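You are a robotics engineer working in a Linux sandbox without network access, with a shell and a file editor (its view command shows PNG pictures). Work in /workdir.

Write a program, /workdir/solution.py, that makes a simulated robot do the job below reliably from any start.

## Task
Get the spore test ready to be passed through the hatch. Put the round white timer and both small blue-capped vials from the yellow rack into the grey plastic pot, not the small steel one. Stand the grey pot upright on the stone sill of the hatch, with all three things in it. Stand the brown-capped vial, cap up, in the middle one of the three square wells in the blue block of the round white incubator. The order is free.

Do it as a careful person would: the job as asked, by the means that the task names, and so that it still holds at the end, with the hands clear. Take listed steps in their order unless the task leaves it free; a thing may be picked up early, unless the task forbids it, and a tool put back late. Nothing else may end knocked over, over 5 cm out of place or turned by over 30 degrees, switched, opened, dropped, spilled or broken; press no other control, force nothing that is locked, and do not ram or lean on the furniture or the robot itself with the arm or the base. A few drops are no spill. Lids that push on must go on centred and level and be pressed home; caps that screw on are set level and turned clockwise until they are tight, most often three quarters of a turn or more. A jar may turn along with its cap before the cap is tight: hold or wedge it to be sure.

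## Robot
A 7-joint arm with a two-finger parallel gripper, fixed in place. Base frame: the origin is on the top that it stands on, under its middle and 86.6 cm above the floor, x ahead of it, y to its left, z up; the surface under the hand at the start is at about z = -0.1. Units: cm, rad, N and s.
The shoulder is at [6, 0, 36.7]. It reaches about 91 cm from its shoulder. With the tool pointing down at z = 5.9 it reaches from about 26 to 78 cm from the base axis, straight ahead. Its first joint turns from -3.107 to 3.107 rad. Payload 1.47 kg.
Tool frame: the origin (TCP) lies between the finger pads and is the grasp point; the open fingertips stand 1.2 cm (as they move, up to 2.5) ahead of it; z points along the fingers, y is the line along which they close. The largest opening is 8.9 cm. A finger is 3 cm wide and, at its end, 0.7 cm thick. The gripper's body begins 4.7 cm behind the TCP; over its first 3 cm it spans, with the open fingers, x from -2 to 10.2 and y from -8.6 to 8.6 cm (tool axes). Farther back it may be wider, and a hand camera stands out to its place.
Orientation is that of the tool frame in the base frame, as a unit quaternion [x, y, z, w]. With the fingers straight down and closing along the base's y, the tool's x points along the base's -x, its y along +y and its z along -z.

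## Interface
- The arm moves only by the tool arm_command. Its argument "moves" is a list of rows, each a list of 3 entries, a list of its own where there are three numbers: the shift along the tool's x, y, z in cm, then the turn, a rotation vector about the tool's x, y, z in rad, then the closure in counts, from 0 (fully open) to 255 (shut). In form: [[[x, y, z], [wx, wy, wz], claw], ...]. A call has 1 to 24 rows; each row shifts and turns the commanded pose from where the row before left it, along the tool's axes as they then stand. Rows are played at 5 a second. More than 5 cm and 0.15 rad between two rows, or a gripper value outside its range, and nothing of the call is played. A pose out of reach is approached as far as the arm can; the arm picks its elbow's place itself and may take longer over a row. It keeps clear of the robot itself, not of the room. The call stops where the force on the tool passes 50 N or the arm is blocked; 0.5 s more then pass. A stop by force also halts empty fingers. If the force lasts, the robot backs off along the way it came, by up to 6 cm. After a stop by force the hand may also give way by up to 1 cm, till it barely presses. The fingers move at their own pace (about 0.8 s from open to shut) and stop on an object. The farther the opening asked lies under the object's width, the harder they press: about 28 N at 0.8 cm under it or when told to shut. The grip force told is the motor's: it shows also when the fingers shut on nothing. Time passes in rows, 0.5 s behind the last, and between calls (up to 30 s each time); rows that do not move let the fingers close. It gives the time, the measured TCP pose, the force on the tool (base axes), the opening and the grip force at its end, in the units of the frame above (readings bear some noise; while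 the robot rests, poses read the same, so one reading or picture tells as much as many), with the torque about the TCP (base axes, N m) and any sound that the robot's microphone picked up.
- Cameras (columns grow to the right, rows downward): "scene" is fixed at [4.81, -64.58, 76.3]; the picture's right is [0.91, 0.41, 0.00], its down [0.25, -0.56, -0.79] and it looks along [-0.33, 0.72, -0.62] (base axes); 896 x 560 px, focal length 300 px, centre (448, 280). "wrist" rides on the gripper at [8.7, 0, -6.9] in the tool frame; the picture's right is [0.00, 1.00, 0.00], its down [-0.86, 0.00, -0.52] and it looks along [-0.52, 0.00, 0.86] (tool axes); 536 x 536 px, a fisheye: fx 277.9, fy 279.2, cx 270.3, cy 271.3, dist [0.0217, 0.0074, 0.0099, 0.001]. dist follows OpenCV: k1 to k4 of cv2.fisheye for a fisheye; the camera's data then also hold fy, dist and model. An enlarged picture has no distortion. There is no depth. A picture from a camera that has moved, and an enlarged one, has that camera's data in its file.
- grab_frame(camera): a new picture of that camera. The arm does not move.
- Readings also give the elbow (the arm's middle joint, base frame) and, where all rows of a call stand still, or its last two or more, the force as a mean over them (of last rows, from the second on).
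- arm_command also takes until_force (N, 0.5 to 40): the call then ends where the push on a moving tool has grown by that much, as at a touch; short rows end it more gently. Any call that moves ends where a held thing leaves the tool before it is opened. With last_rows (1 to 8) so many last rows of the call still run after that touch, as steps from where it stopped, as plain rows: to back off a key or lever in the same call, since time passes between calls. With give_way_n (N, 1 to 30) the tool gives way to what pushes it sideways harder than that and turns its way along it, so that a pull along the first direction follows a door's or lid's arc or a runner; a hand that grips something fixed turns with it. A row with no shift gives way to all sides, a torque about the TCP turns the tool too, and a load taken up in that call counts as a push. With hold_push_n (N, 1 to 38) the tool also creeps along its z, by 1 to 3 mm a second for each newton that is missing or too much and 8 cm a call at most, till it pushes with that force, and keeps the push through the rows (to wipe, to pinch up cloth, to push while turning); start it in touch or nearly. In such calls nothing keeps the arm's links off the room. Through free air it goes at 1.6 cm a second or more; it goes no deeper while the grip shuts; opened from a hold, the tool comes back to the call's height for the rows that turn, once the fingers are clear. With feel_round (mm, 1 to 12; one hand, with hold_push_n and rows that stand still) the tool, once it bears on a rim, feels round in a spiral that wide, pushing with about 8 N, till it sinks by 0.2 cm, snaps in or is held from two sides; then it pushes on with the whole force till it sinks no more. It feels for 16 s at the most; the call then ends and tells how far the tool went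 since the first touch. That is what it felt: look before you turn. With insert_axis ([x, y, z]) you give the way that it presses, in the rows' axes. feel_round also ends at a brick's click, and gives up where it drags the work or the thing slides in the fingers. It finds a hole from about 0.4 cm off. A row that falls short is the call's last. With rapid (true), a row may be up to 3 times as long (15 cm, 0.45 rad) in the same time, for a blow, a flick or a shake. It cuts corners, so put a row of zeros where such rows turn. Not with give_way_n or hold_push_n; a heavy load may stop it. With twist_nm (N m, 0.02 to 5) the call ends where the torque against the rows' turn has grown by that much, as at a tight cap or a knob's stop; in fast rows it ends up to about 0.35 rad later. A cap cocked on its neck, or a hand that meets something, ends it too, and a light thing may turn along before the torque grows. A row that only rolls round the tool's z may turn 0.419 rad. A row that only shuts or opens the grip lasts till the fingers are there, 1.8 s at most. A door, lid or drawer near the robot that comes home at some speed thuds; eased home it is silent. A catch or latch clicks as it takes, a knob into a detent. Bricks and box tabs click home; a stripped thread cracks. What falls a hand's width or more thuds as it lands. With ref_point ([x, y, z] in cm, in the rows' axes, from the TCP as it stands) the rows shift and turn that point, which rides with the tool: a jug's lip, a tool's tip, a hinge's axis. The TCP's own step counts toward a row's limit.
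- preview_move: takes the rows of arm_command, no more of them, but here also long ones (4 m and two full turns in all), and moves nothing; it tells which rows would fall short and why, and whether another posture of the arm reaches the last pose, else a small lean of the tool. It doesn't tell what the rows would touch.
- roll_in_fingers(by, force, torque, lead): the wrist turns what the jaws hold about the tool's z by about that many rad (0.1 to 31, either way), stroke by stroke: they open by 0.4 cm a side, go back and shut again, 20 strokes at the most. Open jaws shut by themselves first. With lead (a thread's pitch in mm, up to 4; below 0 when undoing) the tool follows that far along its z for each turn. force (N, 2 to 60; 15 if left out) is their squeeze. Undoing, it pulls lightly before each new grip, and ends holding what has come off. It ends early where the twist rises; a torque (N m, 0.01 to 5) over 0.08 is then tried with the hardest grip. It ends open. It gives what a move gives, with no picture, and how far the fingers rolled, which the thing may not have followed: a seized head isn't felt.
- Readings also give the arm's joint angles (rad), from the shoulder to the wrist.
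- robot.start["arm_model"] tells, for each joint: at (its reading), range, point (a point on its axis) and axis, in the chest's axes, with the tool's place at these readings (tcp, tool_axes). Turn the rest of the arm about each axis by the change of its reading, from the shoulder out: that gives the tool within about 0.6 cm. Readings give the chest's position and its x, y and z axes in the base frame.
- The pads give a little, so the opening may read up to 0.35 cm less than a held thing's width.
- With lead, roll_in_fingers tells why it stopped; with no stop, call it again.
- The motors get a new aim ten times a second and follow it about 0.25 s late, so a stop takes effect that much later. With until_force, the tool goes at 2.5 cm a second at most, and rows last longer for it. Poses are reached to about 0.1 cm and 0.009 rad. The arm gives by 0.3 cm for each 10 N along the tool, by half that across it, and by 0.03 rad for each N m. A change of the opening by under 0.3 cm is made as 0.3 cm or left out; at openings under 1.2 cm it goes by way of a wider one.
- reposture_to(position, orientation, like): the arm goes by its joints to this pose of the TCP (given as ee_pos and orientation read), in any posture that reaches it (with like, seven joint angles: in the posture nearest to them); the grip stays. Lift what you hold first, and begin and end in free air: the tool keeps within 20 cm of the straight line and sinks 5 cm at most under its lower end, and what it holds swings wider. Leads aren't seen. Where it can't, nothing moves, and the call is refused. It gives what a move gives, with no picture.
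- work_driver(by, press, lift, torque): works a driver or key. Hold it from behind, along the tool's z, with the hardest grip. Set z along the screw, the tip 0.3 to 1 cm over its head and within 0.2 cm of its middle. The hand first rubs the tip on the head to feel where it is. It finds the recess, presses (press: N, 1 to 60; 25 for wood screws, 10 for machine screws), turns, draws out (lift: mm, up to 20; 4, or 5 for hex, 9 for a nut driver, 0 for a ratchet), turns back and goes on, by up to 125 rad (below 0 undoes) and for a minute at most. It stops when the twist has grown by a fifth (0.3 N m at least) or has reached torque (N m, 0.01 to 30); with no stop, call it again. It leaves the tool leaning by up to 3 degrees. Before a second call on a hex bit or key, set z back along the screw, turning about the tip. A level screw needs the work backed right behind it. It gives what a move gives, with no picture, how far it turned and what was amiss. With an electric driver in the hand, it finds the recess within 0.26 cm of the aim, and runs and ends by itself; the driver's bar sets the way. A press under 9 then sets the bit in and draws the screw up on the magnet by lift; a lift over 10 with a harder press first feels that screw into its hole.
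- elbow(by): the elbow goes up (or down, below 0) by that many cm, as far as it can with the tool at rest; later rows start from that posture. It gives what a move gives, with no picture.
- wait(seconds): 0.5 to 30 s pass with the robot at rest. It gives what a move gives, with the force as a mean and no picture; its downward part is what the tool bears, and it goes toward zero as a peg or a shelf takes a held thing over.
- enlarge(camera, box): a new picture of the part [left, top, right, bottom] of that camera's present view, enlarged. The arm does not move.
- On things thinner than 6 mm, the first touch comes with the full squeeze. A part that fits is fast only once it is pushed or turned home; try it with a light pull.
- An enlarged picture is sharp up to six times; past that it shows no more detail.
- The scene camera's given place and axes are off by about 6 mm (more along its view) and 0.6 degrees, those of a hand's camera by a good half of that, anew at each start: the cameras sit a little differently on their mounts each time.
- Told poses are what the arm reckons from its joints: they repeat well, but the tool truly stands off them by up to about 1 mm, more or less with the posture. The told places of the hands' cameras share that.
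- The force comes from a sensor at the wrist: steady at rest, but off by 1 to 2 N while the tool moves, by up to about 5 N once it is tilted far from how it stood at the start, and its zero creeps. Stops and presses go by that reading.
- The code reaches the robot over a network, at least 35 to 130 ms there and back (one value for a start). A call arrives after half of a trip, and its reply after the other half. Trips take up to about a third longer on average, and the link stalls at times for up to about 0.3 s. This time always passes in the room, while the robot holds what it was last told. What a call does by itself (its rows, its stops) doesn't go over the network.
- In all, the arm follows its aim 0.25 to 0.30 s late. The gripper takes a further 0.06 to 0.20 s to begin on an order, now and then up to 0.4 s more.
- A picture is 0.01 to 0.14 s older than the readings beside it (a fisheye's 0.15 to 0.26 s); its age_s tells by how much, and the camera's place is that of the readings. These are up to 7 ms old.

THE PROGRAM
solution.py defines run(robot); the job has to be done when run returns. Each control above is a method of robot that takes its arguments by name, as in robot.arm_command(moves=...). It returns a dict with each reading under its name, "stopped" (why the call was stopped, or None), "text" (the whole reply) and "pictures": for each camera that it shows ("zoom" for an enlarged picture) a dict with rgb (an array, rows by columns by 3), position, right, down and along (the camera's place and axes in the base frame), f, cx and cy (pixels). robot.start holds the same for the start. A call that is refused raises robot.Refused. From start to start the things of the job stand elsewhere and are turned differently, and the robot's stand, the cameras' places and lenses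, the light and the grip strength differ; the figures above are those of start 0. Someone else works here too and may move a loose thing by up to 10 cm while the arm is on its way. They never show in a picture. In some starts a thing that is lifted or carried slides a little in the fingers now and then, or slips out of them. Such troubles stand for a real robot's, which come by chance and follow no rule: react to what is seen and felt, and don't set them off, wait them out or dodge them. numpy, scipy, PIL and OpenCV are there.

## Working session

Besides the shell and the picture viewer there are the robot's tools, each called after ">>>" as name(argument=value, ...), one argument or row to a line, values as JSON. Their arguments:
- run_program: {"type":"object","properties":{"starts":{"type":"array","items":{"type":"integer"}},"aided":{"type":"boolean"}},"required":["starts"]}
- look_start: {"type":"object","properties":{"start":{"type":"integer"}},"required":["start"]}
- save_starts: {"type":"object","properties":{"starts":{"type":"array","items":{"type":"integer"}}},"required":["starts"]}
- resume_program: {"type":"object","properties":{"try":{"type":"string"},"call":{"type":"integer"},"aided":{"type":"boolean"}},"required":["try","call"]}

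Start 0 reads:
clock: 0.0
ee_pos: [41.23, 15.12, 32.75]
orientation: [0.0, 1.0, 0.0, 0.0]
ft_force: [0.0, 0.0, 0.0]
torque: [0.0, 0.0, 0.0]
opening: 8.88
grip_force: 0.0
joint angles: [1.295, -0.424, -0.798, 2.323, -0.328, 1.145, -2.457]
elbow: [7.29, -9.41, 64.92]
chest position: [0.01, 0.01, 36.69]
chest axes: [[1.0, 0.0, 0.0], [0.0, 1.0, 0.0], [0.0, 0.0, 1.0]]
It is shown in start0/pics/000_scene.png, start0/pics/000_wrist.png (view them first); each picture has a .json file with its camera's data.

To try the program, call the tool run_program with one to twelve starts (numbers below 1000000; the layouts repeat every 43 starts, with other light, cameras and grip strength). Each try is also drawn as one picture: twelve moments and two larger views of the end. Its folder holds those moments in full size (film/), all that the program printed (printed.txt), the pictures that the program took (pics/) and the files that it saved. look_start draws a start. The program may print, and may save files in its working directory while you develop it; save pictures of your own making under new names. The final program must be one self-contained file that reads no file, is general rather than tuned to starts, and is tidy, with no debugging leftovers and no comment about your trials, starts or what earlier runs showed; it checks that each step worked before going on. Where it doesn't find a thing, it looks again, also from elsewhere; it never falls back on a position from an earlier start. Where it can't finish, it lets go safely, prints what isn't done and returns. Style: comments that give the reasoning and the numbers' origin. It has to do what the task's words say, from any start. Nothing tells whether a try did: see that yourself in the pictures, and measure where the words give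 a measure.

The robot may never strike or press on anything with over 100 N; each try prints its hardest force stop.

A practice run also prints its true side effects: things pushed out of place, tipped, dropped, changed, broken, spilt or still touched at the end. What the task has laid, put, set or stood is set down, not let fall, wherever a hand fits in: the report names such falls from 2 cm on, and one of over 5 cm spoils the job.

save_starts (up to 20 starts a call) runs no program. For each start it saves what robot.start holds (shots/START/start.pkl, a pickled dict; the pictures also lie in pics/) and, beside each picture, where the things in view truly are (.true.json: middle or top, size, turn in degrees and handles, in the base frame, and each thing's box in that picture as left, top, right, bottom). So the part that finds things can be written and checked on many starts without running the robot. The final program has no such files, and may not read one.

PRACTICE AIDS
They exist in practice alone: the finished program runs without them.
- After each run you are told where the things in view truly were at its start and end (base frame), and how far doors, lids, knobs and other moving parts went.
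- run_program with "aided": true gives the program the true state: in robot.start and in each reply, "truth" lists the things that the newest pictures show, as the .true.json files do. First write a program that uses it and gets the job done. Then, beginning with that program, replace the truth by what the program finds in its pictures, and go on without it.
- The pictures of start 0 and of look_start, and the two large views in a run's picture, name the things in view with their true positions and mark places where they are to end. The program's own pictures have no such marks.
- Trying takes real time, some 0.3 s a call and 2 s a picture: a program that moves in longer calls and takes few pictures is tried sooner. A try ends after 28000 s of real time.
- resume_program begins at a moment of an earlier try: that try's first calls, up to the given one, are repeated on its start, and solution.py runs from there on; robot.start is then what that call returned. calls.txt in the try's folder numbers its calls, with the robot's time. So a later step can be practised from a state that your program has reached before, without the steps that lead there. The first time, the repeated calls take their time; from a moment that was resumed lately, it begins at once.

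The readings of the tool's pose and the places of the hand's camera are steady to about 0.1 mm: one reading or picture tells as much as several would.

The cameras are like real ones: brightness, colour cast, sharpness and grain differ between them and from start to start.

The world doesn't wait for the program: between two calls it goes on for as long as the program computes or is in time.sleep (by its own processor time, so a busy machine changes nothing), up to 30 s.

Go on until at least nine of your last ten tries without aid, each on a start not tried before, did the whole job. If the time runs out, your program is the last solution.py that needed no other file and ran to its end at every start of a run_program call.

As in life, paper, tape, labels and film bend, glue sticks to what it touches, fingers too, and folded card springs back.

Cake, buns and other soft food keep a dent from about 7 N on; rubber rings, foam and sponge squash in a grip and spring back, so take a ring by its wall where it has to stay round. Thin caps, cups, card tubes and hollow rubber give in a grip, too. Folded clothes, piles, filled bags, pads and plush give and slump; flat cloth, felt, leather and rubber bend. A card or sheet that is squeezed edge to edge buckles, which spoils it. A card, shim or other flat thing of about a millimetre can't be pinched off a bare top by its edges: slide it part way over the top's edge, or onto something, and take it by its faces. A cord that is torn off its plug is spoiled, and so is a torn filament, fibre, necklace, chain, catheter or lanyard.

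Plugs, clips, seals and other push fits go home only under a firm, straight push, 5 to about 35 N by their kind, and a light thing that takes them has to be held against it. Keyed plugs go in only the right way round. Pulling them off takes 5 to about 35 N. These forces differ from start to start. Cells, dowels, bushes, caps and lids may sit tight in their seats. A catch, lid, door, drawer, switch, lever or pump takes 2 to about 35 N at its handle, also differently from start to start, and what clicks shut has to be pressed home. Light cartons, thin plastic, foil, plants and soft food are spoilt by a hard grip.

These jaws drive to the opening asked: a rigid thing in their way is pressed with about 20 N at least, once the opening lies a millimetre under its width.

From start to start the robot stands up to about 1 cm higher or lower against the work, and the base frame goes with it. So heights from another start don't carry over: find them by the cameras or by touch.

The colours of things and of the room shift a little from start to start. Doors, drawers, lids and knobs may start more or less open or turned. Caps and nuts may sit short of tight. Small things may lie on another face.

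```bash
cd /workdir; ls -laR . | head -50; cat start0/pics/*.json; nproc; python3 -c "import cv2, scipy, numpy; print(cv2.__version__, scipy.__version__, numpy.__version__)"
```

```text
.:
total 16
drwxr-xr-x  4 agent agent 4096 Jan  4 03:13 .
drwxr-xr-x 22 root  root  4096 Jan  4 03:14 ..
drwxr-xr-x  2 agent agent 4096 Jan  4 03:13 pics
drwxr-xr-x  3 agent agent 4096 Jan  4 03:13 start0

./pics:
total 8
drwxr-xr-x 2 agent agent 4096 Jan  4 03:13 .
drwxr-xr-x 4 agent agent 4096 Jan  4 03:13 ..

./start0:
total 12
drwxr-xr-x 3 agent agent 4096 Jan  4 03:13 .
drwxr-xr-x 4 agent agent 4096 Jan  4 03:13 ..
drwxr-xr-x 2 agent agent 4096 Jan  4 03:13 pics

./start0/pics:
total 1172
drwxr-xr-x 2 agent agent   4096 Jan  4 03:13 .
drwxr-xr-x 3 agent agent   4096 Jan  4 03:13 ..
-rw-r--r-- 1 agent agent    192 Jan  1  1970 000_scene.json
-rw-r--r-- 1 agent agent 714068 Jan  1  1970 000_scene.png
-rw-r--r-- 1 agent agent    262 Jan  1  1970 000_wrist.json
-rw-r--r-- 1 agent agent 463850 Jan  1  1970 000_wrist.png
{"position": [4.81, -64.58, 76.3], "right": [0.9106, 0.4132, 0.0], "down": [0.2546, -0.5609, -0.7877], "along": [-0.3255, 0.7173, -0.616], "f": 300.3, "cx": 448.0, "cy": 280.0, "age_s": 0.125}{"position": [32.61, 14.97, 39.5], "right": [0.0, 1.0, 0.0013], "down": [0.8559, -0.0008, 0.5171], "along": [0.5171, 0.0011, -0.8559], "f": 277.9, "cx": 270.3, "cy": 271.3, "fy": 279.2, "dist": [0.0217, 0.0074, 0.0099, 0.001], "model": "fisheye", "age_s": 0.249}2
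4.12.0 1.16.1 2.3.5
```

View /workdir/start0/pics/000_scene.png

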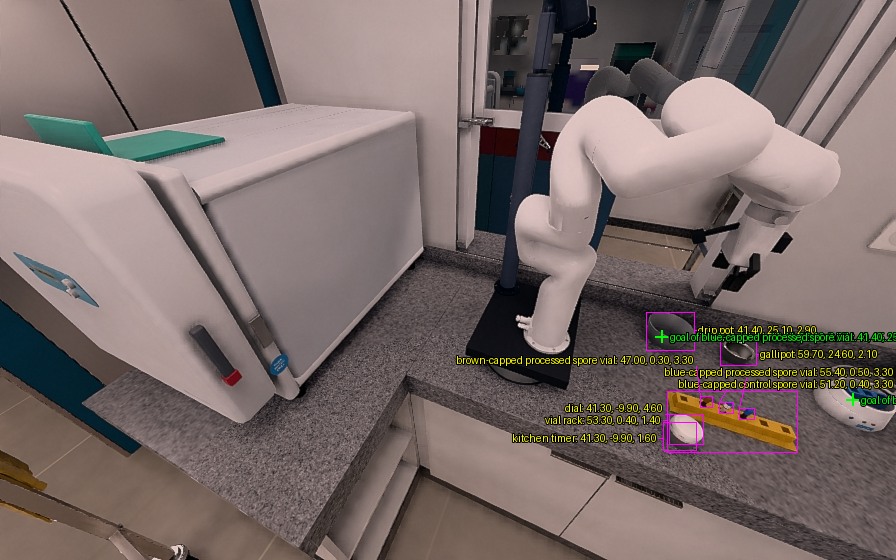

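View /workdir/start0/pics/000_wrist.png

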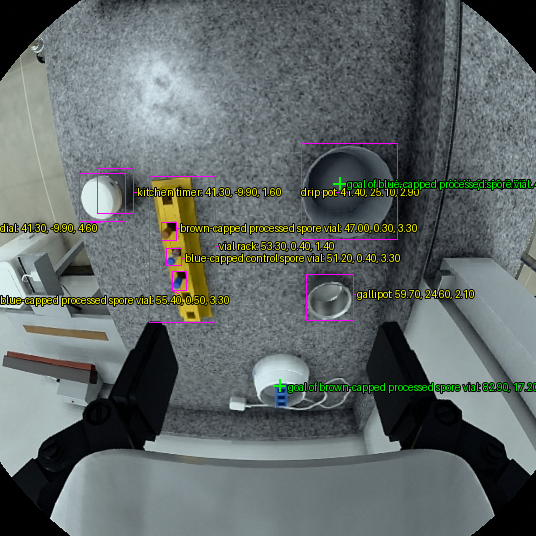

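>>> save_starts(
  starts=[0,1,2,3,4,5,6,7,8,9,10,11,12,13,14,15,16,17,18,19],
)

```text
shots/0: start.pkl, pics/000_scene.true.json, pics/000_wrist.true.json
shots/1: start.pkl, pics/000_scene.true.json, pics/000_wrist.true.json
shots/2: start.pkl, pics/000_scene.true.json, pics/000_wrist.true.json
shots/3: start.pkl, pics/000_scene.true.json, pics/000_wrist.true.json
shots/4: start.pkl, pics/000_scene.true.json, pics/000_wrist.true.json
shots/5: start.pkl, pics/000_scene.true.json, pics/000_wrist.true.json
shots/6: start.pkl, pics/000_scene.true.json, pics/000_wrist.true.json
shots/7: start.pkl, pics/000_scene.true.json, pics/000_wrist.true.json
shots/8: start.pkl, pics/000_scene.true.json, pics/000_wrist.true.json
shots/9: start.pkl, pics/000_scene.true.json, pics/000_wrist.true.json
shots/10: start.pkl, pics/000_scene.true.json, pics/000_wrist.true.json
shots/11: start.pkl, pics/000_scene.true.json, pics/000_wrist.true.json
shots/12: start.pkl, pics/000_scene.true.json, pics/000_wrist.true.json
shots/13: start.pkl, pics/000_scene.true.json, pics/000_wrist.true.json
shots/14: start.pkl, pics/000_scene.true.json, pics/000_wrist.true.json
shots/15: start.pkl, pics/000_scene.true.json, pics/000_wrist.true.json
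shots/16: start.pkl, pics/000_scene.true.json, pics/000_wrist.true.json
shots/17: start.pkl, pics/000_scene.true.json, pics/000_wrist.true.json
shots/18: start.pkl, pics/000_scene.true.json, pics/000_wrist.true.json
shots/19: start.pkl, pics/000_scene.true.json, pics/000_wrist.true.json
```

>>> look_start(
  start=1,
)

```text
clock: 0.0
ee_pos: [27.37, -41.74, 37.22]
orientation: [0.0, 1.0, 0.0, 0.0]
ft_force: [0.0, 0.0, 0.0]
torque: [0.0, 0.0, 0.0]
opening: 8.88
grip_force: 0.0
joint angles: [-1.114, -0.028, 0.016, 1.941, 0.0, 1.229, 2.044]
elbow: [8.01, -4.01, 66.1]
chest position: [0.01, 0.01, 36.7]
chest axes: [[1.0, 0.0003, 0.0], [-0.0003, 1.0, 0.0], [0.0, 0.0, 1.0]]
pictures: runs/002_start1/pics/000_scene.png, runs/002_start1/pics/000_wrist.png
```

```bash
cd /workdir; ls shots/0 shots/0/pics; python3 -c "
import json
print(json.dumps(json.load(open('shots/0/pics/000_scene.true.json')),indent=None))
print(json.dumps(json.load(open('shots/0/pics/000_wrist.true.json')),indent=None))
import pickle
s=pickle.load(open('shots/0/start.pkl','rb'))
for k,v in s.items():
    if k!='pictures': print(k,':',v)
for k,v in s['pictures'].items():
    print(k,{a:(b if a!='rgb' else b.shape) for a,b in v.items()})
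"
```

```text
shots/0:
pics
start.pkl

shots/0/pics:
000_scene.json
000_scene.png
000_scene.true.json
000_wrist.json
000_wrist.png
000_wrist.true.json
{"time_s": 0.0, "things": [{"name": "kitchen timer", "centre": [41.3, -9.9, 1.6], "size": [6.2, 6.2, 3.4], "yaw": -23.0, "tilt": 0, "foot_top_z": [-0.1, 3.3], "box": [663, 422, 696, 450]}, {"name": "drip pot", "centre": [41.4, 25.1, 2.9], "size": [12.4, 12.4, 6.1], "yaw": -12.0, "tilt": 0, "foot_top_z": [-0.1, 5.9], "box": [646, 312, 694, 350]}, {"name": "blue-capped control spore vial", "centre": [51.2, 0.4, 3.3], "size": [1.2, 1.2, 5.6], "yaw": 1.0, "tilt": 0, "foot_top_z": [0.5, 6.1], "box": [719, 402, 733, 413]}, {"name": "blue-capped processed spore vial", "centre": [55.4, 0.5, 3.3], "size": [1.2, 1.2, 5.6], "yaw": 1.0, "tilt": 0, "foot_top_z": [0.5, 6.1], "box": [739, 408, 754, 419]}, {"name": "brown-capped processed spore vial", "centre": [47.0, 0.3, 3.3], "size": [1.2, 1.2, 5.6], "yaw": 1.0, "tilt": 0, "foot_top_z": [0.5, 6.1], "box": [700, 396, 712, 407]}, {"name": "incubator middle well", "top": [82.9, 17.2, 3.9], "size": [1.5, 1.5], "yaw": 1.0}, {"name": "vial rack", "centre": [53.3, 0.4, 1.4], "size": [26.0, 6.4, 3.0], "yaw": 1.0, "tilt": 0, "foot_top_z": [-0.1, 2.9], "box": [667, 391, 797, 452]}, {"name": "gallipot", "centre": [59.7, 24.6, 2.1], "size": [7.6, 7.6, 4.4], "yaw": 1.0, "tilt": 0, "foot_top_z": [-0.1, 4.3], "box": [720, 339, 756, 365]}, {"name": "dial", "centre": [41.3, -9.9, 4.6], "moves": "turns", "axis": [0.0, 0.0, -1.0], "pivot": [41.3, -9.9, 3.8], "now": 0.0, "shut_open": [0.0, 355.0], "box": [669, 414, 703, 444]}]}
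{"time_s": 0.0, "things": [{"name": "kitchen timer", "centre": [41.3, -9.9, 1.6], "size": [6.2, 6.2, 3.4], "yaw": -23.0, "tilt": 0, "foot_top_z": [-0.1, 3.3], "box": [97, 168, 133, 213]}, {"name": "drip pot", "centre": [41.4, 25.1, 2.9], "size": [12.4, 12.4, 6.1], "yaw": -12.0, "tilt": 0, "foot_top_z": [-0.1, 5.9], "box": [301, 143, 397, 239]}, {"name": "blue-capped control spore vial", "centre": [51.2, 0.4, 3.3], "size": [1.2, 1.2, 5.6], "yaw": 1.0, "tilt": 0, "foot_top_z": [0.5, 6.1], "box": [166, 248, 181, 265]}, {"name": "blue-capped processed spore vial", "centre": [55.4, 0.5, 3.3], "size": [1.2, 1.2, 5.6], "yaw": 1.0, "tilt": 0, "foot_top_z": [0.5, 6.1], "box": [172, 271, 186, 290]}, {"name": "brown-capped processed spore vial", "centre": [47.0, 0.3, 3.3], "size": [1.2, 1.2, 5.6], "yaw": 1.0, "tilt": 0, "foot_top_z": [0.5, 6.1], "box": [161, 222, 176, 240]}, {"name": "incubator middle well", "top": [82.9, 17.2, 3.9], "size": [1.5, 1.5], "yaw": 1.0}, {"name": "vial rack", "centre": [53.3, 0.4, 1.4], "size": [26.0, 6.4, 3.0], "yaw": 1.0, "tilt": 0, "foot_top_z": [-0.1, 2.9], "box": [149, 176, 215, 322]}, {"name": "gallipot", "centre": [59.7, 24.6, 2.1], "size": [7.6, 7.6, 4.4], "yaw": 1.0, "tilt": 0, "foot_top_z": [-0.1, 4.3], "box": [306, 274, 353, 320]}, {"name": "dial", "centre": [41.3, -9.9, 4.6], "moves": "turns", "axis": [0.0, 0.0, -1.0], "pivot": [41.3, -9.9, 3.8], "now": 0.0, "shut_open": [0.0, 355.0], "box": [79, 173, 125, 221]}]}
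stopped : None
text : clock: 0.0
ee_pos: [41.23, 15.12, 32.75]
orientation: [0.0, 1.0, 0.0, 0.0]
ft_force: [0.0, 0.0, 0.0]
torque: [0.0, 0.0, 0.0]
opening: 8.88
grip_force: 0.0
joint angles: [1.295, -0.424, -0.798, 2.323, -0.328, 1.145, -2.457]
elbow: [7.29, -9.41, 64.92]
chest position: [0.01, 0.01, 36.69]
chest axes: [[1.0, 0.0, 0.0], [0.0, 1.0, 0.0], [0.0, 0.0, 1.0]]
clock : 0.0
ee_pos : [41.23, 15.12, 32.75]
orientation : [0.0, 1.0, 0.0, 0.0]
ft_force : [0.0, 0.0, 0.0]
torque : [0.0, 0.0, 0.0]
opening : 8.88
grip_force : 0.0
joint angles : [1.295, -0.424, -0.798, 2.323, -0.328, 1.145, -2.457]
elbow : [7.29, -9.41, 64.92]
chest position : [0.01, 0.01, 36.69]
chest axes : [[1.0, 0.0, 0.0], [0.0, 1.0, 0.0], [0.0, 0.0, 1.0]]
arm_model : {'at': [1.29538, -0.42342, -0.79727, 2.32303, -0.32812, 1.14424, -2.45707], 'range': [[-3.05433, 3.05433], [-2.02458, 2.05949], [-3.05433, 3.05433], [-0.05236, 3.15905], [-3.05433, 3.05433], [-1.65806, 3.10669], [-3.05433, 3.05433]], 'point': [[6.0, 0.0, 0.0], [6.0, 0.0, 0.0], [2.73, -11.58, 26.72], [7.25, -9.39, 28.22], [35.35, 10.31, 20.74], [35.35, 10.31, 20.74], [41.23, 15.12, 11.05]], 'axis': [[0.0, 0.0, 1.0], [-0.9623, 0.272, 0.0], [-0.1117, -0.3953, 0.9117], [-0.4949, 0.8177, 0.2939], [0.7055, 0.5756, -0.4134], [-0.632, 0.775, 0.0005], [0.0, 0.0006, -1.0]], 'slides': [False, False, False, False, False, False, False], 'tcp': [41.23, 15.12, -3.93], 'tool_axes': [[-1.0, 0.0003, 0.0], [0.0003, 1.0, 0.0006], [0.0, 0.0006, -1.0]]}
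scene {'position': array([  4.81, -64.58,  76.3 ]), 'right': array([0.9106, 0.4132, 0.    ]), 'down': array([ 0.2546, -0.5609, -0.7877]), 'along': array([-0.3255,  0.7173, -0.616 ]), 'f': 300.3, 'cx': 448.0, 'cy': 280.0, 'age_s': 0.125, 'rgb': (560, 896, 3)}
wrist {'position': array([32.61, 14.97, 39.5 ]), 'right': array([0.    , 1.    , 0.0013]), 'down': array([ 8.559e-01, -8.000e-04,  5.171e-01]), 'along': array([ 0.5171,  0.0011, -0.8559]), 'f': 277.9, 'cx': 270.3, 'cy': 271.3, 'fy': 279.2, 'dist': array([0.0217, 0.0074, 0.0099, 0.001 ]), 'model': 'fisheye', 'age_s': 0.249, 'rgb': (536, 536, 3)}
```

View /workdir/runs/002_start1/pics/000_scene.png

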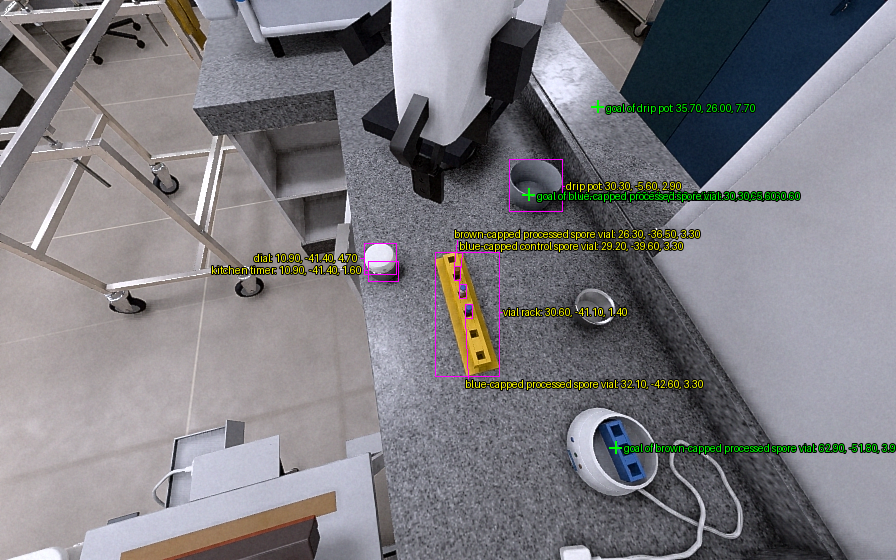

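View /workdir/runs/002_start1/pics/000_wrist.png

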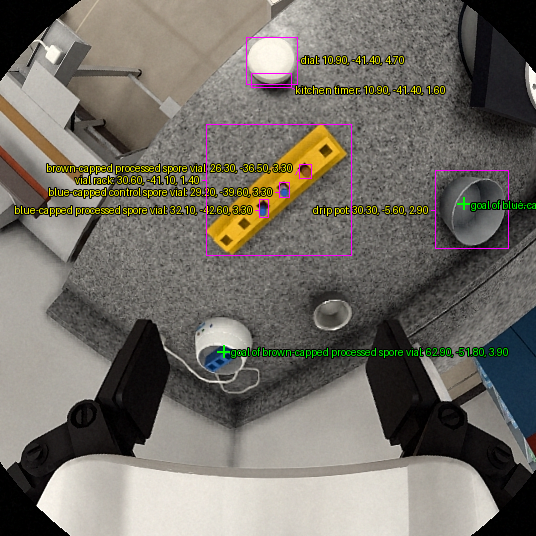

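>>> save_starts(
  starts=[20,21,22,23,24,25,26,27,28,29,30,31,32,33,34,35,36,37,38,39],
)

```text
shots/20: start.pkl, pics/000_scene.true.json, pics/000_wrist.true.json
shots/21: start.pkl, pics/000_scene.true.json, pics/000_wrist.true.json
shots/22: start.pkl, pics/000_scene.true.json, pics/000_wrist.true.json
shots/23: start.pkl, pics/000_scene.true.json, pics/000_wrist.true.json
shots/24: start.pkl, pics/000_scene.true.json, pics/000_wrist.true.json
shots/25: start.pkl, pics/000_scene.true.json, pics/000_wrist.true.json
shots/26: start.pkl, pics/000_scene.true.json, pics/000_wrist.true.json
shots/27: start.pkl, pics/000_scene.true.json, pics/000_wrist.true.json
shots/28: start.pkl, pics/000_scene.true.json, pics/000_wrist.true.json
shots/29: start.pkl, pics/000_scene.true.json, pics/000_wrist.true.json
shots/30: start.pkl, pics/000_scene.true.json, pics/000_wrist.true.json
shots/31: start.pkl, pics/000_scene.true.json, pics/000_wrist.true.json
shots/32: start.pkl, pics/000_scene.true.json, pics/000_wrist.true.json
shots/33: start.pkl, pics/000_scene.true.json, pics/000_wrist.true.json
shots/34: start.pkl, pics/000_scene.true.json, pics/000_wrist.true.json
shots/35: start.pkl, pics/000_scene.true.json, pics/000_wrist.true.json
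shots/36: start.pkl, pics/000_scene.true.json, pics/000_wrist.true.json
shots/37: start.pkl, pics/000_scene.true.json, pics/000_wrist.true.json
shots/38: start.pkl, pics/000_scene.true.json, pics/000_wrist.true.json
shots/39: start.pkl, pics/000_scene.true.json, pics/000_wrist.true.json
```

>>> save_starts(
  starts=[40,41,42,43,44,45,46,47,48,49,50,51,52,53,54,55,56,57,58,59],
)

```text
shots/40: start.pkl, pics/000_scene.true.json, pics/000_wrist.true.json
shots/41: start.pkl, pics/000_scene.true.json, pics/000_wrist.true.json
shots/42: start.pkl, pics/000_scene.true.json, pics/000_wrist.true.json
shots/43: start.pkl, pics/000_scene.true.json, pics/000_wrist.true.json
shots/44: start.pkl, pics/000_scene.true.json, pics/000_wrist.true.json
shots/45: start.pkl, pics/000_scene.true.json, pics/000_wrist.true.json
shots/46: start.pkl, pics/000_scene.true.json, pics/000_wrist.true.json
shots/47: start.pkl, pics/000_scene.true.json, pics/000_wrist.true.json
shots/48: start.pkl, pics/000_scene.true.json, pics/000_wrist.true.json
shots/49: start.pkl, pics/000_scene.true.json, pics/000_wrist.true.json
shots/50: start.pkl, pics/000_scene.true.json, pics/000_wrist.true.json
shots/51: start.pkl, pics/000_scene.true.json, pics/000_wrist.true.json
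shots/52: start.pkl, pics/000_scene.true.json, pics/000_wrist.true.json
shots/53: start.pkl, pics/000_scene.true.json, pics/000_wrist.true.json
shots/54: start.pkl, pics/000_scene.true.json, pics/000_wrist.true.json
shots/55: start.pkl, pics/000_scene.true.json, pics/000_wrist.true.json
shots/56: start.pkl, pics/000_scene.true.json, pics/000_wrist.true.json
shots/57: start.pkl, pics/000_scene.true.json, pics/000_wrist.true.json
shots/58: start.pkl, pics/000_scene.true.json, pics/000_wrist.true.json
shots/59: start.pkl, pics/000_scene.true.json, pics/000_wrist.true.json
```

```bash
cd /workdir; mkdir -p dev; cat > dev/tab.py <<'E'
import json,pickle,numpy as np,glob,os
for i in range(60):
    if not os.path.exists(f'shots/{i}'): continue
    s=pickle.load(open(f'shots/{i}/start.pkl','rb'))
    T={}
    for c in ('scene','wrist'):
        for t in json.load(open(f'shots/{i}/pics/000_{c}.true.json'))['things']:
            T.setdefault(t['name'],t)
    def f(n):
        t=T.get(n)
        if not t: return '-'
        p=t.get('centre',t.get('top'))
        return f"({p[0]:.0f},{p[1]:.0f},{p[2]:.1f}|{t.get('yaw',0):.0f})"
    print(i,'ee',s['ee_pos'],'cam',s['pictures']['scene']['position'].round(0),s['pictures']['scene']['f'],'T',f('kitchen timer'),'P',f('drip pot'),'R',f('vial rack'),'W',f('incubator middle well'),'G',f('gallipot'), [ (n,T[n]) for n in T if n not in ('kitchen timer','drip pot','vial rack','incubator middle well','gallipot','dial') and 'vial' not in n])
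E
python3 dev/tab.py
```

```text
0 ee [41.23, 15.12, 32.75] cam [  5. -65.  76.] 300.3 T (41,-10,1.6|-23) P (41,25,2.9|-12) R (53,0,1.4|1) W (83,17,3.9|1) G (60,25,2.1|1) []
1 ee [27.37, -41.74, 37.22] cam [ 40. -65.  60.] 313.1 T (11,-41,1.6|53) P (30,-6,2.9|-143) R (31,-41,1.4|-46) W (63,-52,3.9|-46) G - [('hatch sill', {'name': 'hatch sill', 'top': [35.7, 26.0, 7.7], 'size': [72.0, 14.0], 'yaw': -46.0})]
2 ee [37.71, 26.84, 36.98] cam [ 22. -65.  60.] 445.7 T (23,-25,0.8|-151) P (21,12,2.2|-21) R - W (84,2,3.1|-5) G - [('hatch sill', {'name': 'hatch sill', 'top': [12.3, 42.1, 6.9], 'size': [72.0, 14.0], 'yaw': -5.0}), ('hatch right bolt', {'name': 'hatch right bolt', 'centre': [50.4, 27.5, 56.4], 'handles': [[47.9, 26.2, 56.4]], 'moves': 'slides', 'axis': [-1.0, 0.09, 0.0], 'now': 0.0, 'shut_open': [0.0, 4.0], 'box': [522, 11, 578, 18]})]
3 ee [41.87, -19.67, 35.32] cam [  5. -65.  76.] 457.4 T (22,-8,1.1|-133) P (53,10,2.4|-5) R (60,-7,0.9|2) W (90,9,3.4|2) G - []
4 ee [15.56, -39.44, 31.67] cam [ 40. -65.  75.] 342.0 T (28,-13,0.8|117) P (48,-13,2.1|-18) R (37,-39,0.6|-43) W (70,-48,3.1|-43) G - [('hatch sill', {'name': 'hatch sill', 'top': [38.7, 27.8, 6.9], 'size': [72.0, 14.0], 'yaw': -43.0})]
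5 ee [7.5, -50.38, 30.22] cam [ 40. -50.  76.] 345.1 T (18,-42,1.6|144) P (37,-12,2.9|147) R (36,-42,1.4|-45) W (69,-52,3.9|-45) G - [('hatch sill', {'name': 'hatch sill', 'top': [39.2, 24.9, 7.7], 'size': [72.0, 14.0], 'yaw': -45.0})]
6 ee [40.06, -23.84, 27.74] cam [ 22. -65.  76.] 383.9 T (12,-16,1.1|-98) P (35,-7,2.4|140) R (40,-39,0.9|-45) W (72,-49,3.4|-45) G (62,-27,1.6|-45) [('hatch sill', {'name': 'hatch sill', 'top': [43.0, 27.9, 7.2], 'size': [72.0, 14.0], 'yaw': -45.0}), ('hatch right bolt', {'name': 'hatch right bolt', 'centre': [63.0, -7.7, 56.6], 'handles': [[60.2, -7.1, 56.6]], 'moves': 'slides', 'axis': [-0.71, 0.7, 0.0], 'now': 0.0, 'shut_open': [0.0, 4.0], 'box': [292, 2, 361, 17]})]
7 ee [48.75, -1.14, 34.97] cam [ 22. -65.  76.] 452.5 T (13,-22,1.3|53) P (38,14,2.6|156) R (55,-10,1.1|2) W (84,8,3.6|2) G (61,15,1.8|2) [('hatch sill', {'name': 'hatch sill', 'top': [7.8, 38.6, 7.4], 'size': [72.0, 14.0], 'yaw': 2.0}), ('hatch right bolt', {'name': 'hatch right bolt', 'centre': [47.4, 28.9, 56.8], 'handles': [[45.1, 27.2, 56.8]], 'moves': 'slides', 'axis': [-1.0, -0.04, 0.0], 'now': 0.0, 'shut_open': [0.0, 4.0], 'box': [625, 54, 680, 60]})]
8 ee [42.13, -28.1, 27.92] cam [ 22. -65.  76.] 424.0 T (16,-28,1.3|-138) P (46,-20,2.6|26) R (37,-46,1.1|-45) W (70,-56,3.6|-45) G (59,-34,1.8|-45) [('hatch sill', {'name': 'hatch sill', 'top': [40.0, 21.2, 7.4], 'size': [72.0, 14.0], 'yaw': -45.0}), ('hatch right bolt', {'name': 'hatch right bolt', 'centre': [60.0, -14.4, 56.9], 'handles': [[57.2, -13.8, 56.9]], 'moves': 'slides', 'axis': [-0.71, 0.7, 0.0], 'now': 0.0, 'shut_open': [0.0, 4.0], 'box': [679, 0, 775, 26]})]
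9 ee [36.87, 13.22, 29.83] cam [  5. -50.  76.] 412.2 T (24,-6,1.6|7) P (35,3,2.9|-64) R - W (73,-44,3.9|-44) G - [('hatch sill', {'name': 'hatch sill', 'top': [42.1, 32.0, 7.7], 'size': [72.0, 14.0], 'yaw': -44.0}), ('hatch right bolt', {'name': 'hatch right bolt', 'centre': [62.7, -3.2, 57.1], 'handles': [[59.9, -2.7, 57.1]], 'moves': 'slides', 'axis': [-0.72, 0.69, 0.0], 'now': 0.0, 'shut_open': [0.0, 4.0], 'box': [670, 47, 749, 63]})]
10 ee [23.65, -27.31, 28.1] cam [ 40. -65.  60.] 423.1 T (16,-15,1.3|-138) P (41,-6,2.6|102) R (40,-34,1.1|-43) W (73,-42,3.6|-43) G - [('hatch sill', {'name': 'hatch sill', 'top': [41.4, 33.4, 7.4], 'size': [72.0, 14.0], 'yaw': -43.0})]
11 ee [44.64, -7.47, 29.67] cam [ 40. -50.  75.] 447.8 T (24,-26,0.8|-36) P (34,-16,2.1|166) R - W (72,-52,3.1|-43) G (60,-31,1.3|-43) [('hatch sill', {'name': 'hatch sill', 'top': [39.4, 23.8, 6.9], 'size': [72.0, 14.0], 'yaw': -43.0})]
12 ee [14.92, -34.77, 32.64] cam [ 40. -65.  60.] 350.4 T (26,-38,1.4|159) P (43,-21,2.7|-68) R (39,-39,1.1|-43) W (72,-48,3.6|-43) G - [('hatch sill', {'name': 'hatch sill', 'top': [40.7, 27.9, 7.4], 'size': [72.0, 14.0], 'yaw': -43.0})]
13 ee [44.97, -11.11, 29.59] cam [ 22. -64.  60.] 383.4 T (27,8,1.3|22) P (44,11,2.6|-166) R (61,-2,1.1|7) W (89,17,3.6|7) G - [('hatch sill', {'name': 'hatch sill', 'top': [10.7, 42.4, 7.4], 'size': [72.0, 14.0], 'yaw': 7.0})]
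14 ee [43.98, -14.49, 34.4] cam [ 40. -65.  76.] 371.6 T (21,-5,1.0|163) P (49,-7,2.3|-130) R (41,-37,0.7|-39) W (74,-43,3.2|-39) G (62,-23,1.5|-39) [('hatch sill', {'name': 'hatch sill', 'top': [37.8, 30.4, 7.0], 'size': [72.0, 14.0], 'yaw': -39.0}), ('hatch right bolt', {'name': 'hatch right bolt', 'centre': [61.0, -3.1, 56.5], 'handles': [[58.2, -2.8, 56.5]], 'moves': 'slides', 'axis': [-0.77, 0.63, 0.0], 'now': 0.0, 'shut_open': [0.0, 4.0], 'box': [554, 29, 620, 53]})]
15 ee [44.3, -13.42, 30.64] cam [ 40. -50.  60.] 395.2 T (9,-20,1.3|41) P (51,-19,2.6|154) R (44,-38,1.1|-43) W (76,-46,3.6|-43) G (65,-25,1.8|-43) [('hatch sill', {'name': 'hatch sill', 'top': [45.1, 29.7, 7.4], 'size': [72.0, 14.0], 'yaw': -43.0})]
16 ee [44.86, 11.42, 28.18] cam [  5. -50.  60.] 354.6 T (23,18,0.9|-21) P (51,26,2.2|-180) R (60,1,0.7|0) W (90,17,3.2|0) G (67,25,1.4|0) []
17 ee [30.28, -31.4, 37.28] cam [ 22. -65.  60.] 325.0 T (26,-43,1.0|-11) P (32,-10,2.3|-34) R (40,-43,0.8|-47) W (73,-54,3.3|-47) G - [('hatch sill', {'name': 'hatch sill', 'top': [45.8, 24.3, 7.1], 'size': [72.0, 14.0], 'yaw': -47.0}), ('hatch right bolt', {'name': 'hatch right bolt', 'centre': [64.6, -12.0, 56.5], 'handles': [[61.8, -11.3, 56.5]], 'moves': 'slides', 'axis': [-0.69, 0.73, 0.0], 'now': 0.0, 'shut_open': [0.0, 4.0], 'box': [295, 16, 362, 25]})]
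18 ee [43.8, 16.09, 34.48] cam [ 22. -65.  60.] 342.1 T (24,2,1.6|-143) P (27,17,2.9|145) R (57,-0,1.4|0) W (87,16,3.9|0) G (64,24,2.1|0) [('hatch sill', {'name': 'hatch sill', 'top': [12.1, 49.5, 7.7], 'size': [72.0, 14.0], 'yaw': 0.0})]
19 ee [31.38, 6.35, 34.22] cam [ 22. -65.  76.] 413.9 T (16,-14,0.9|-68) P (44,-15,2.2|-155) R - W (69,-58,3.1|-49) G - [('hatch sill', {'name': 'hatch sill', 'top': [45.7, 20.4, 6.9], 'size': [72.0, 14.0], 'yaw': -49.0}), ('hatch right bolt', {'name': 'hatch right bolt', 'centre': [63.1, -16.5, 56.4], 'handles': [[60.3, -15.7, 56.4]], 'moves': 'slides', 'axis': [-0.66, 0.75, 0.0], 'now': 0.0, 'shut_open': [0.0, 4.0], 'box': [506, 66, 578, 83]})]
20 ee [18.74, -45.23, 27.03] cam [ 40. -50.  76.] 350.8 T (13,-25,1.4|25) P (34,-1,2.7|70) R (36,-40,1.2|-46) W (68,-50,3.7|-46) G - [('hatch sill', {'name': 'hatch sill', 'top': [41.2, 27.6, 7.5], 'size': [72.0, 14.0], 'yaw': -46.0})]
21 ee [45.45, -8.68, 29.67] cam [40. 65. 76.] 356.3 T (21,4,1.7|-150) P (39,-20,3.0|-49) R (42,-40,1.4|-44) W (75,-49,3.9|-44) G (64,-28,2.2|-44) [('hatch sill', {'name': 'hatch sill', 'top': [45.2, 27.5, 7.7], 'size': [72.0, 14.0], 'yaw': -44.0})]
22 ee [48.48, -19.01, 30.6] cam [ 22. -50.  60.] 419.3 T (19,-29,1.7|0) P (38,-27,3.0|126) R (34,-47,1.4|-51) W (65,-60,3.9|-51) G (57,-37,2.2|-51) [('hatch sill', {'name': 'hatch sill', 'top': [44.5, 19.7, 7.7], 'size': [72.0, 14.0], 'yaw': -51.0})]
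23 ee [18.57, -46.32, 29.1] cam [ 40. -65.  75.] 339.6 T (26,-16,0.8|119) P (42,-9,2.1|-60) R (32,-42,0.6|-45) W (64,-52,3.1|-45) G - [('hatch sill', {'name': 'hatch sill', 'top': [36.1, 25.7, 6.9], 'size': [72.0, 14.0], 'yaw': -45.0})]
24 ee [22.84, -28.56, 32.76] cam [ 40. -50.  76.] 355.7 T (41,-20,1.6|-163) P (36,-4,2.9|17) R (35,-40,1.4|-42) W (68,-48,3.9|-42) G - [('hatch sill', {'name': 'hatch sill', 'top': [34.9, 27.5, 7.7], 'size': [72.0, 14.0], 'yaw': -42.0})]
25 ee [20.3, -45.16, 29.21] cam [ 40. -65.  60.] 372.4 T (25,-5,1.4|-153) P (44,-3,2.7|-59) R (45,-36,1.2|-42) W (78,-45,3.7|-42) G - [('hatch sill', {'name': 'hatch sill', 'top': [44.8, 30.8, 7.5], 'size': [72.0, 14.0], 'yaw': -42.0})]
26 ee [39.1, 0.03, 37.79] cam [ 22. -50.  60.] 300.3 T (8,-29,1.4|173) P (33,-18,2.7|130) R - W (58,-56,3.7|-51) G - [('hatch sill', {'name': 'hatch sill', 'top': [37.0, 23.9, 7.5], 'size': [72.0, 14.0], 'yaw': -51.0}), ('hatch right bolt', {'name': 'hatch right bolt', 'centre': [52.8, -13.7, 57.0], 'handles': [[50.1, -12.8, 57.0]], 'moves': 'slides', 'axis': [-0.63, 0.78, 0.0], 'now': 0.0, 'shut_open': [0.0, 4.0], 'box': [409, 1, 493, 15]})]
27 ee [44.54, -12.65, 33.12] cam [ 22. -50.  60.] 379.1 T (19,-17,1.5|-147) P (52,-19,2.8|-130) R - W (71,-55,3.8|-44) G (60,-33,2.0|-44) [('hatch sill', {'name': 'hatch sill', 'top': [40.3, 21.6, 7.6], 'size': [72.0, 14.0], 'yaw': -44.0})]
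28 ee [31.35, 6.6, 31.33] cam [ 40. -50.  76.] 395.5 T (22,-44,1.7|-99) P (31,2,3.0|67) R - W (69,-46,4.0|-40) G - [('hatch sill', {'name': 'hatch sill', 'top': [33.3, 28.7, 7.8], 'size': [72.0, 14.0], 'yaw': -40.0})]
29 ee [44.25, -13.77, 28.91] cam [40. 65. 60.] 325.1 T (18,-16,1.6|-49) P (43,-12,2.9|12) R (32,-39,1.4|-48) W (64,-50,3.9|-48) G (55,-28,2.1|-48) [('hatch sill', {'name': 'hatch sill', 'top': [39.0, 28.0, 7.7], 'size': [72.0, 14.0], 'yaw': -48.0})]
30 ee [46.68, -18.67, 29.18] cam [ 22. -65.  60.] 372.3 T (6,-25,1.3|-149) P (47,-7,2.6|-63) R (36,-38,1.1|-45) W (68,-48,3.6|-45) G (58,-26,1.8|-45) [('hatch sill', {'name': 'hatch sill', 'top': [39.5, 29.7, 7.4], 'size': [72.0, 14.0], 'yaw': -45.0})]
31 ee [26.17, 31.23, 29.51] cam [  5. -50.  60.] 334.5 T (12,-19,1.7|-80) P (29,10,3.0|20) R - W (80,13,4.0|2) G (57,20,2.2|2) [('hatch sill', {'name': 'hatch sill', 'top': [4.0, 44.4, 7.8], 'size': [72.0, 14.0], 'yaw': 2.0}), ('hatch right bolt', {'name': 'hatch right bolt', 'centre': [43.5, 34.4, 57.3], 'handles': [[41.1, 32.8, 57.3]], 'moves': 'slides', 'axis': [-1.0, -0.03, 0.0], 'now': 0.0, 'shut_open': [0.0, 4.0], 'box': [642, 11, 697, 18]})]
32 ee [31.84, -19.08, 28.12] cam [ 22. -50.  60.] 432.3 T (32,2,1.2|7) P (52,-13,2.5|-165) R (34,-36,0.9|-51) W (66,-50,3.4|-51) G (58,-27,1.7|-51) [('hatch sill', {'name': 'hatch sill', 'top': [45.3, 30.0, 7.2], 'size': [72.0, 14.0], 'yaw': -51.0})]
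33 ee [28.52, -26.92, 34.38] cam [ 40. -50.  60.] 370.7 T (18,-28,1.7|-36) P (34,-12,3.0|8) R (41,-39,1.5|-41) W (74,-47,4.0|-41) G - [('hatch sill', {'name': 'hatch sill', 'top': [39.9, 28.1, 7.8], 'size': [72.0, 14.0], 'yaw': -41.0})]
34 ee [20.52, 24.59, 32.24] cam [40. 65. 76.] 397.5 T (46,-19,1.5|151) P (40,16,2.8|-9) R - W (88,7,3.8|-3) G - [('hatch sill', {'name': 'hatch sill', 'top': [14.7, 44.2, 7.6], 'size': [72.0, 14.0], 'yaw': -3.0})]
35 ee [46.76, 3.71, 34.47] cam [  5. -65.  76.] 457.5 T (19,-19,1.4|83) P (32,14,2.7|-5) R (59,-13,1.1|-4) W (90,1,3.6|-4) G (67,11,1.9|-4) [('hatch sill', {'name': 'hatch sill', 'top': [17.2, 40.2, 7.4], 'size': [72.0, 14.0], 'yaw': -4.0})]
36 ee [31.21, -41.78, 36.23] cam [  5. -50.  60.] 345.9 T (27,2,1.2|-17) P (50,-9,2.5|-146) R (44,-40,1.0|-43) W (76,-49,3.5|-43) G - [('hatch sill', {'name': 'hatch sill', 'top': [44.4, 27.1, 7.3], 'size': [72.0, 14.0], 'yaw': -43.0})]
37 ee [39.19, 8.23, 37.64] cam [ 22. -50.  60.] 366.5 T (27,-5,1.3|-60) P (46,-8,2.6|-92) R - W (69,-49,3.6|-45) G - [('hatch sill', {'name': 'hatch sill', 'top': [39.5, 27.8, 7.4], 'size': [72.0, 14.0], 'yaw': -45.0})]
38 ee [31.48, -19.06, 27.36] cam [ 22. -65.  59.] 360.5 T (22,-5,0.8|-134) P (38,2,2.1|148) R (38,-34,0.6|-44) W (71,-43,3.1|-44) G (60,-21,1.3|-44) [('hatch sill', {'name': 'hatch sill', 'top': [40.4, 33.6, 6.9], 'size': [72.0, 14.0], 'yaw': -44.0})]
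39 ee [33.96, -29.32, 31.45] cam [ 40. -65.  60.] 439.2 T (16,-22,1.1|-47) P (34,-2,2.4|15) R (44,-32,0.8|-38) W (78,-38,3.3|-38) G (64,-17,1.6|-38) [('hatch sill', {'name': 'hatch sill', 'top': [39.7, 35.4, 7.1], 'size': [72.0, 14.0], 'yaw': -38.0})]
40 ee [46.04, -4.84, 28.31] cam [ 22. -50.  60.] 336.5 T (9,-20,0.9|-126) P (26,-4,2.2|88) R - W (70,-47,3.2|-42) G (58,-26,1.4|-42) [('hatch sill', {'name': 'hatch sill', 'top': [36.7, 28.0, 7.0], 'size': [72.0, 14.0], 'yaw': -42.0})]
41 ee [22.76, -42.49, 32.94] cam [ 40. -50.  60.] 358.4 T (37,-24,1.3|71) P (43,-6,2.6|82) R (40,-38,1.1|-41) W (74,-46,3.6|-41) G - [('hatch sill', {'name': 'hatch sill', 'top': [38.7, 29.0, 7.4], 'size': [72.0, 14.0], 'yaw': -41.0})]
42 ee [20.53, -39.93, 33.43] cam [ 40. -65.  60.] 300.3 T (7,-19,1.0|-75) P (31,-33,2.4|147) R (28,-51,0.8|-51) W (60,-64,3.3|-51) G (51,-41,1.5|-51) [('hatch sill', {'name': 'hatch sill', 'top': [38.8, 15.6, 7.1], 'size': [72.0, 14.0], 'yaw': -51.0})]
43 ee [45.29, -17.73, 29.26] cam [40. 65. 60.] 371.8 T (41,-10,1.6|-23) P (41,25,2.9|-12) R (53,0,1.4|1) W (83,17,3.9|1) G - [('hatch sill', {'name': 'hatch sill', 'top': [7.1, 49.3, 7.7], 'size': [72.0, 14.0], 'yaw': 1.0})]
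44 ee [43.45, -15.93, 31.32] cam [ 22. -65.  60.] 401.7 T (11,-41,1.6|53) P (30,-6,2.9|-143) R (31,-41,1.4|-46) W (63,-52,3.9|-46) G (53,-30,2.1|-46) [('hatch sill', {'name': 'hatch sill', 'top': [35.7, 26.0, 7.7], 'size': [72.0, 14.0], 'yaw': -46.0})]
45 ee [39.86, -24.57, 34.24] cam [ 22. -65.  75.] 364.8 T (23,-25,0.8|-151) P (21,12,2.2|-21) R (53,-12,0.6|-5) W (84,2,3.1|-5) G - [('hatch sill', {'name': 'hatch sill', 'top': [12.3, 42.1, 6.9], 'size': [72.0, 14.0], 'yaw': -5.0})]
46 ee [39.79, 10.98, 37.54] cam [  5. -50.  60.] 451.3 T (22,-8,1.1|-133) P (53,10,2.4|-5) R - W (90,9,3.4|2) G - [('hatch sill', {'name': 'hatch sill', 'top': [14.2, 41.3, 7.2], 'size': [72.0, 14.0], 'yaw': 2.0}), ('hatch right bolt', {'name': 'hatch right bolt', 'centre': [53.7, 31.2, 56.6], 'handles': [[51.3, 29.5, 56.6]], 'moves': 'slides', 'axis': [-1.0, -0.03, 0.0], 'now': 0.0, 'shut_open': [0.0, 4.0], 'box': [471, 12, 480, 18]})]
47 ee [29.69, -21.57, 30.19] cam [ 22. -50.  59.] 393.0 T (28,-13,0.8|117) P (48,-13,2.1|-18) R (37,-39,0.6|-43) W (70,-48,3.1|-43) G (59,-27,1.3|-43) [('hatch sill', {'name': 'hatch sill', 'top': [38.7, 27.8, 6.9], 'size': [72.0, 14.0], 'yaw': -43.0})]
48 ee [29.29, -43.4, 33.25] cam [40. 65. 60.] 381.9 T (18,-42,1.6|144) P (37,-12,2.9|147) R (36,-42,1.4|-45) W (69,-52,3.9|-45) G (58,-30,2.1|-45) [('hatch sill', {'name': 'hatch sill', 'top': [39.2, 24.9, 7.7], 'size': [72.0, 14.0], 'yaw': -45.0})]
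49 ee [24.2, -28.75, 33.25] cam [ 40. -50.  60.] 364.0 T (12,-16,1.1|-98) P (35,-7,2.4|140) R (40,-39,0.9|-45) W (72,-49,3.4|-45) G - [('hatch sill', {'name': 'hatch sill', 'top': [43.0, 27.9, 7.2], 'size': [72.0, 14.0], 'yaw': -45.0})]
50 ee [38.56, 16.78, 31.63] cam [ 22. -65.  76.] 390.0 T (13,-22,1.3|53) P (38,14,2.6|156) R (55,-10,1.1|2) W (84,8,3.6|2) G (61,15,1.8|2) [('hatch sill', {'name': 'hatch sill', 'top': [7.8, 38.6, 7.4], 'size': [72.0, 14.0], 'yaw': 2.0})]
51 ee [36.72, -19.81, 30.24] cam [ 22. -65.  60.] 347.8 T (16,-28,1.3|-138) P (46,-20,2.6|26) R (37,-46,1.1|-45) W (70,-56,3.6|-45) G (59,-34,1.8|-45) [('hatch sill', {'name': 'hatch sill', 'top': [40.0, 21.1, 7.4], 'size': [72.0, 14.0], 'yaw': -45.0}), ('hatch right bolt', {'name': 'hatch right bolt', 'centre': [60.0, -14.4, 56.9], 'handles': [[57.2, -13.8, 56.9]], 'moves': 'slides', 'axis': [-0.71, 0.7, 0.0], 'now': 0.0, 'shut_open': [0.0, 4.0], 'box': [494, 44, 563, 53]})]
52 ee [18.15, -31.35, 27.41] cam [ 40. -50.  76.] 381.2 T (24,-6,1.6|7) P (35,3,2.9|-64) R (40,-35,1.4|-44) W (73,-44,3.9|-44) G - [('hatch sill', {'name': 'hatch sill', 'top': [42.1, 32.0, 7.7], 'size': [72.0, 14.0], 'yaw': -44.0})]
53 ee [16.56, -37.49, 33.34] cam [ 40. -50.  60.] 305.4 T (16,-15,1.3|-138) P (41,-6,2.6|102) R (40,-34,1.1|-43) W (73,-42,3.6|-43) G - [('hatch sill', {'name': 'hatch sill', 'top': [41.4, 33.4, 7.4], 'size': [72.0, 14.0], 'yaw': -43.0})]
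54 ee [44.34, -13.32, 33.34] cam [ 40. -50.  75.] 413.2 T (24,-26,0.8|-36) P (34,-16,2.1|166) R - W (72,-52,3.1|-43) G (60,-31,1.3|-43) [('hatch sill', {'name': 'hatch sill', 'top': [39.4, 23.8, 6.9], 'size': [72.0, 14.0], 'yaw': -43.0}), ('hatch right bolt', {'name': 'hatch right bolt', 'centre': [60.6, -11.1, 56.3], 'handles': [[57.8, -10.6, 56.3]], 'moves': 'slides', 'axis': [-0.74, 0.68, 0.0], 'now': 0.0, 'shut_open': [0.0, 4.0], 'box': [276, 19, 385, 43]})]
55 ee [15.22, -48.44, 28.15] cam [ 40. -50.  60.] 300.3 T (26,-38,1.4|159) P (43,-21,2.7|-68) R (39,-39,1.1|-43) W (72,-48,3.6|-43) G - [('hatch sill', {'name': 'hatch sill', 'top': [40.7, 27.9, 7.4], 'size': [72.0, 14.0], 'yaw': -43.0})]
56 ee [50.44, -17.52, 27.07] cam [  5. -50.  76.] 412.0 T (27,8,1.3|22) P (44,11,2.6|-166) R (61,-2,1.1|7) W (89,17,3.6|7) G - []
57 ee [51.44, -12.88, 27.0] cam [ 22. -50.  60.] 381.1 T (21,-5,1.0|163) P (49,-7,2.3|-130) R (41,-37,0.7|-39) W (74,-43,3.2|-39) G (62,-23,1.5|-39) [('hatch sill', {'name': 'hatch sill', 'top': [37.8, 30.4, 7.0], 'size': [72.0, 14.0], 'yaw': -39.0})]
58 ee [28.83, -27.39, 34.83] cam [ 40. -50.  60.] 353.2 T (9,-20,1.3|41) P (51,-19,2.6|154) R (44,-38,1.1|-43) W (76,-46,3.6|-43) G - [('hatch sill', {'name': 'hatch sill', 'top': [45.1, 29.7, 7.4], 'size': [72.0, 14.0], 'yaw': -43.0})]
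59 ee [45.55, -8.31, 31.39] cam [  5. -64.  60.] 427.5 T (23,18,0.9|-21) P (51,26,2.2|-180) R (60,1,0.7|0) W (90,17,3.2|0) G - [('hatch sill', {'name': 'hatch sill', 'top': [15.0, 51.2, 7.0], 'size': [72.0, 14.0], 'yaw': 0.0})]
```

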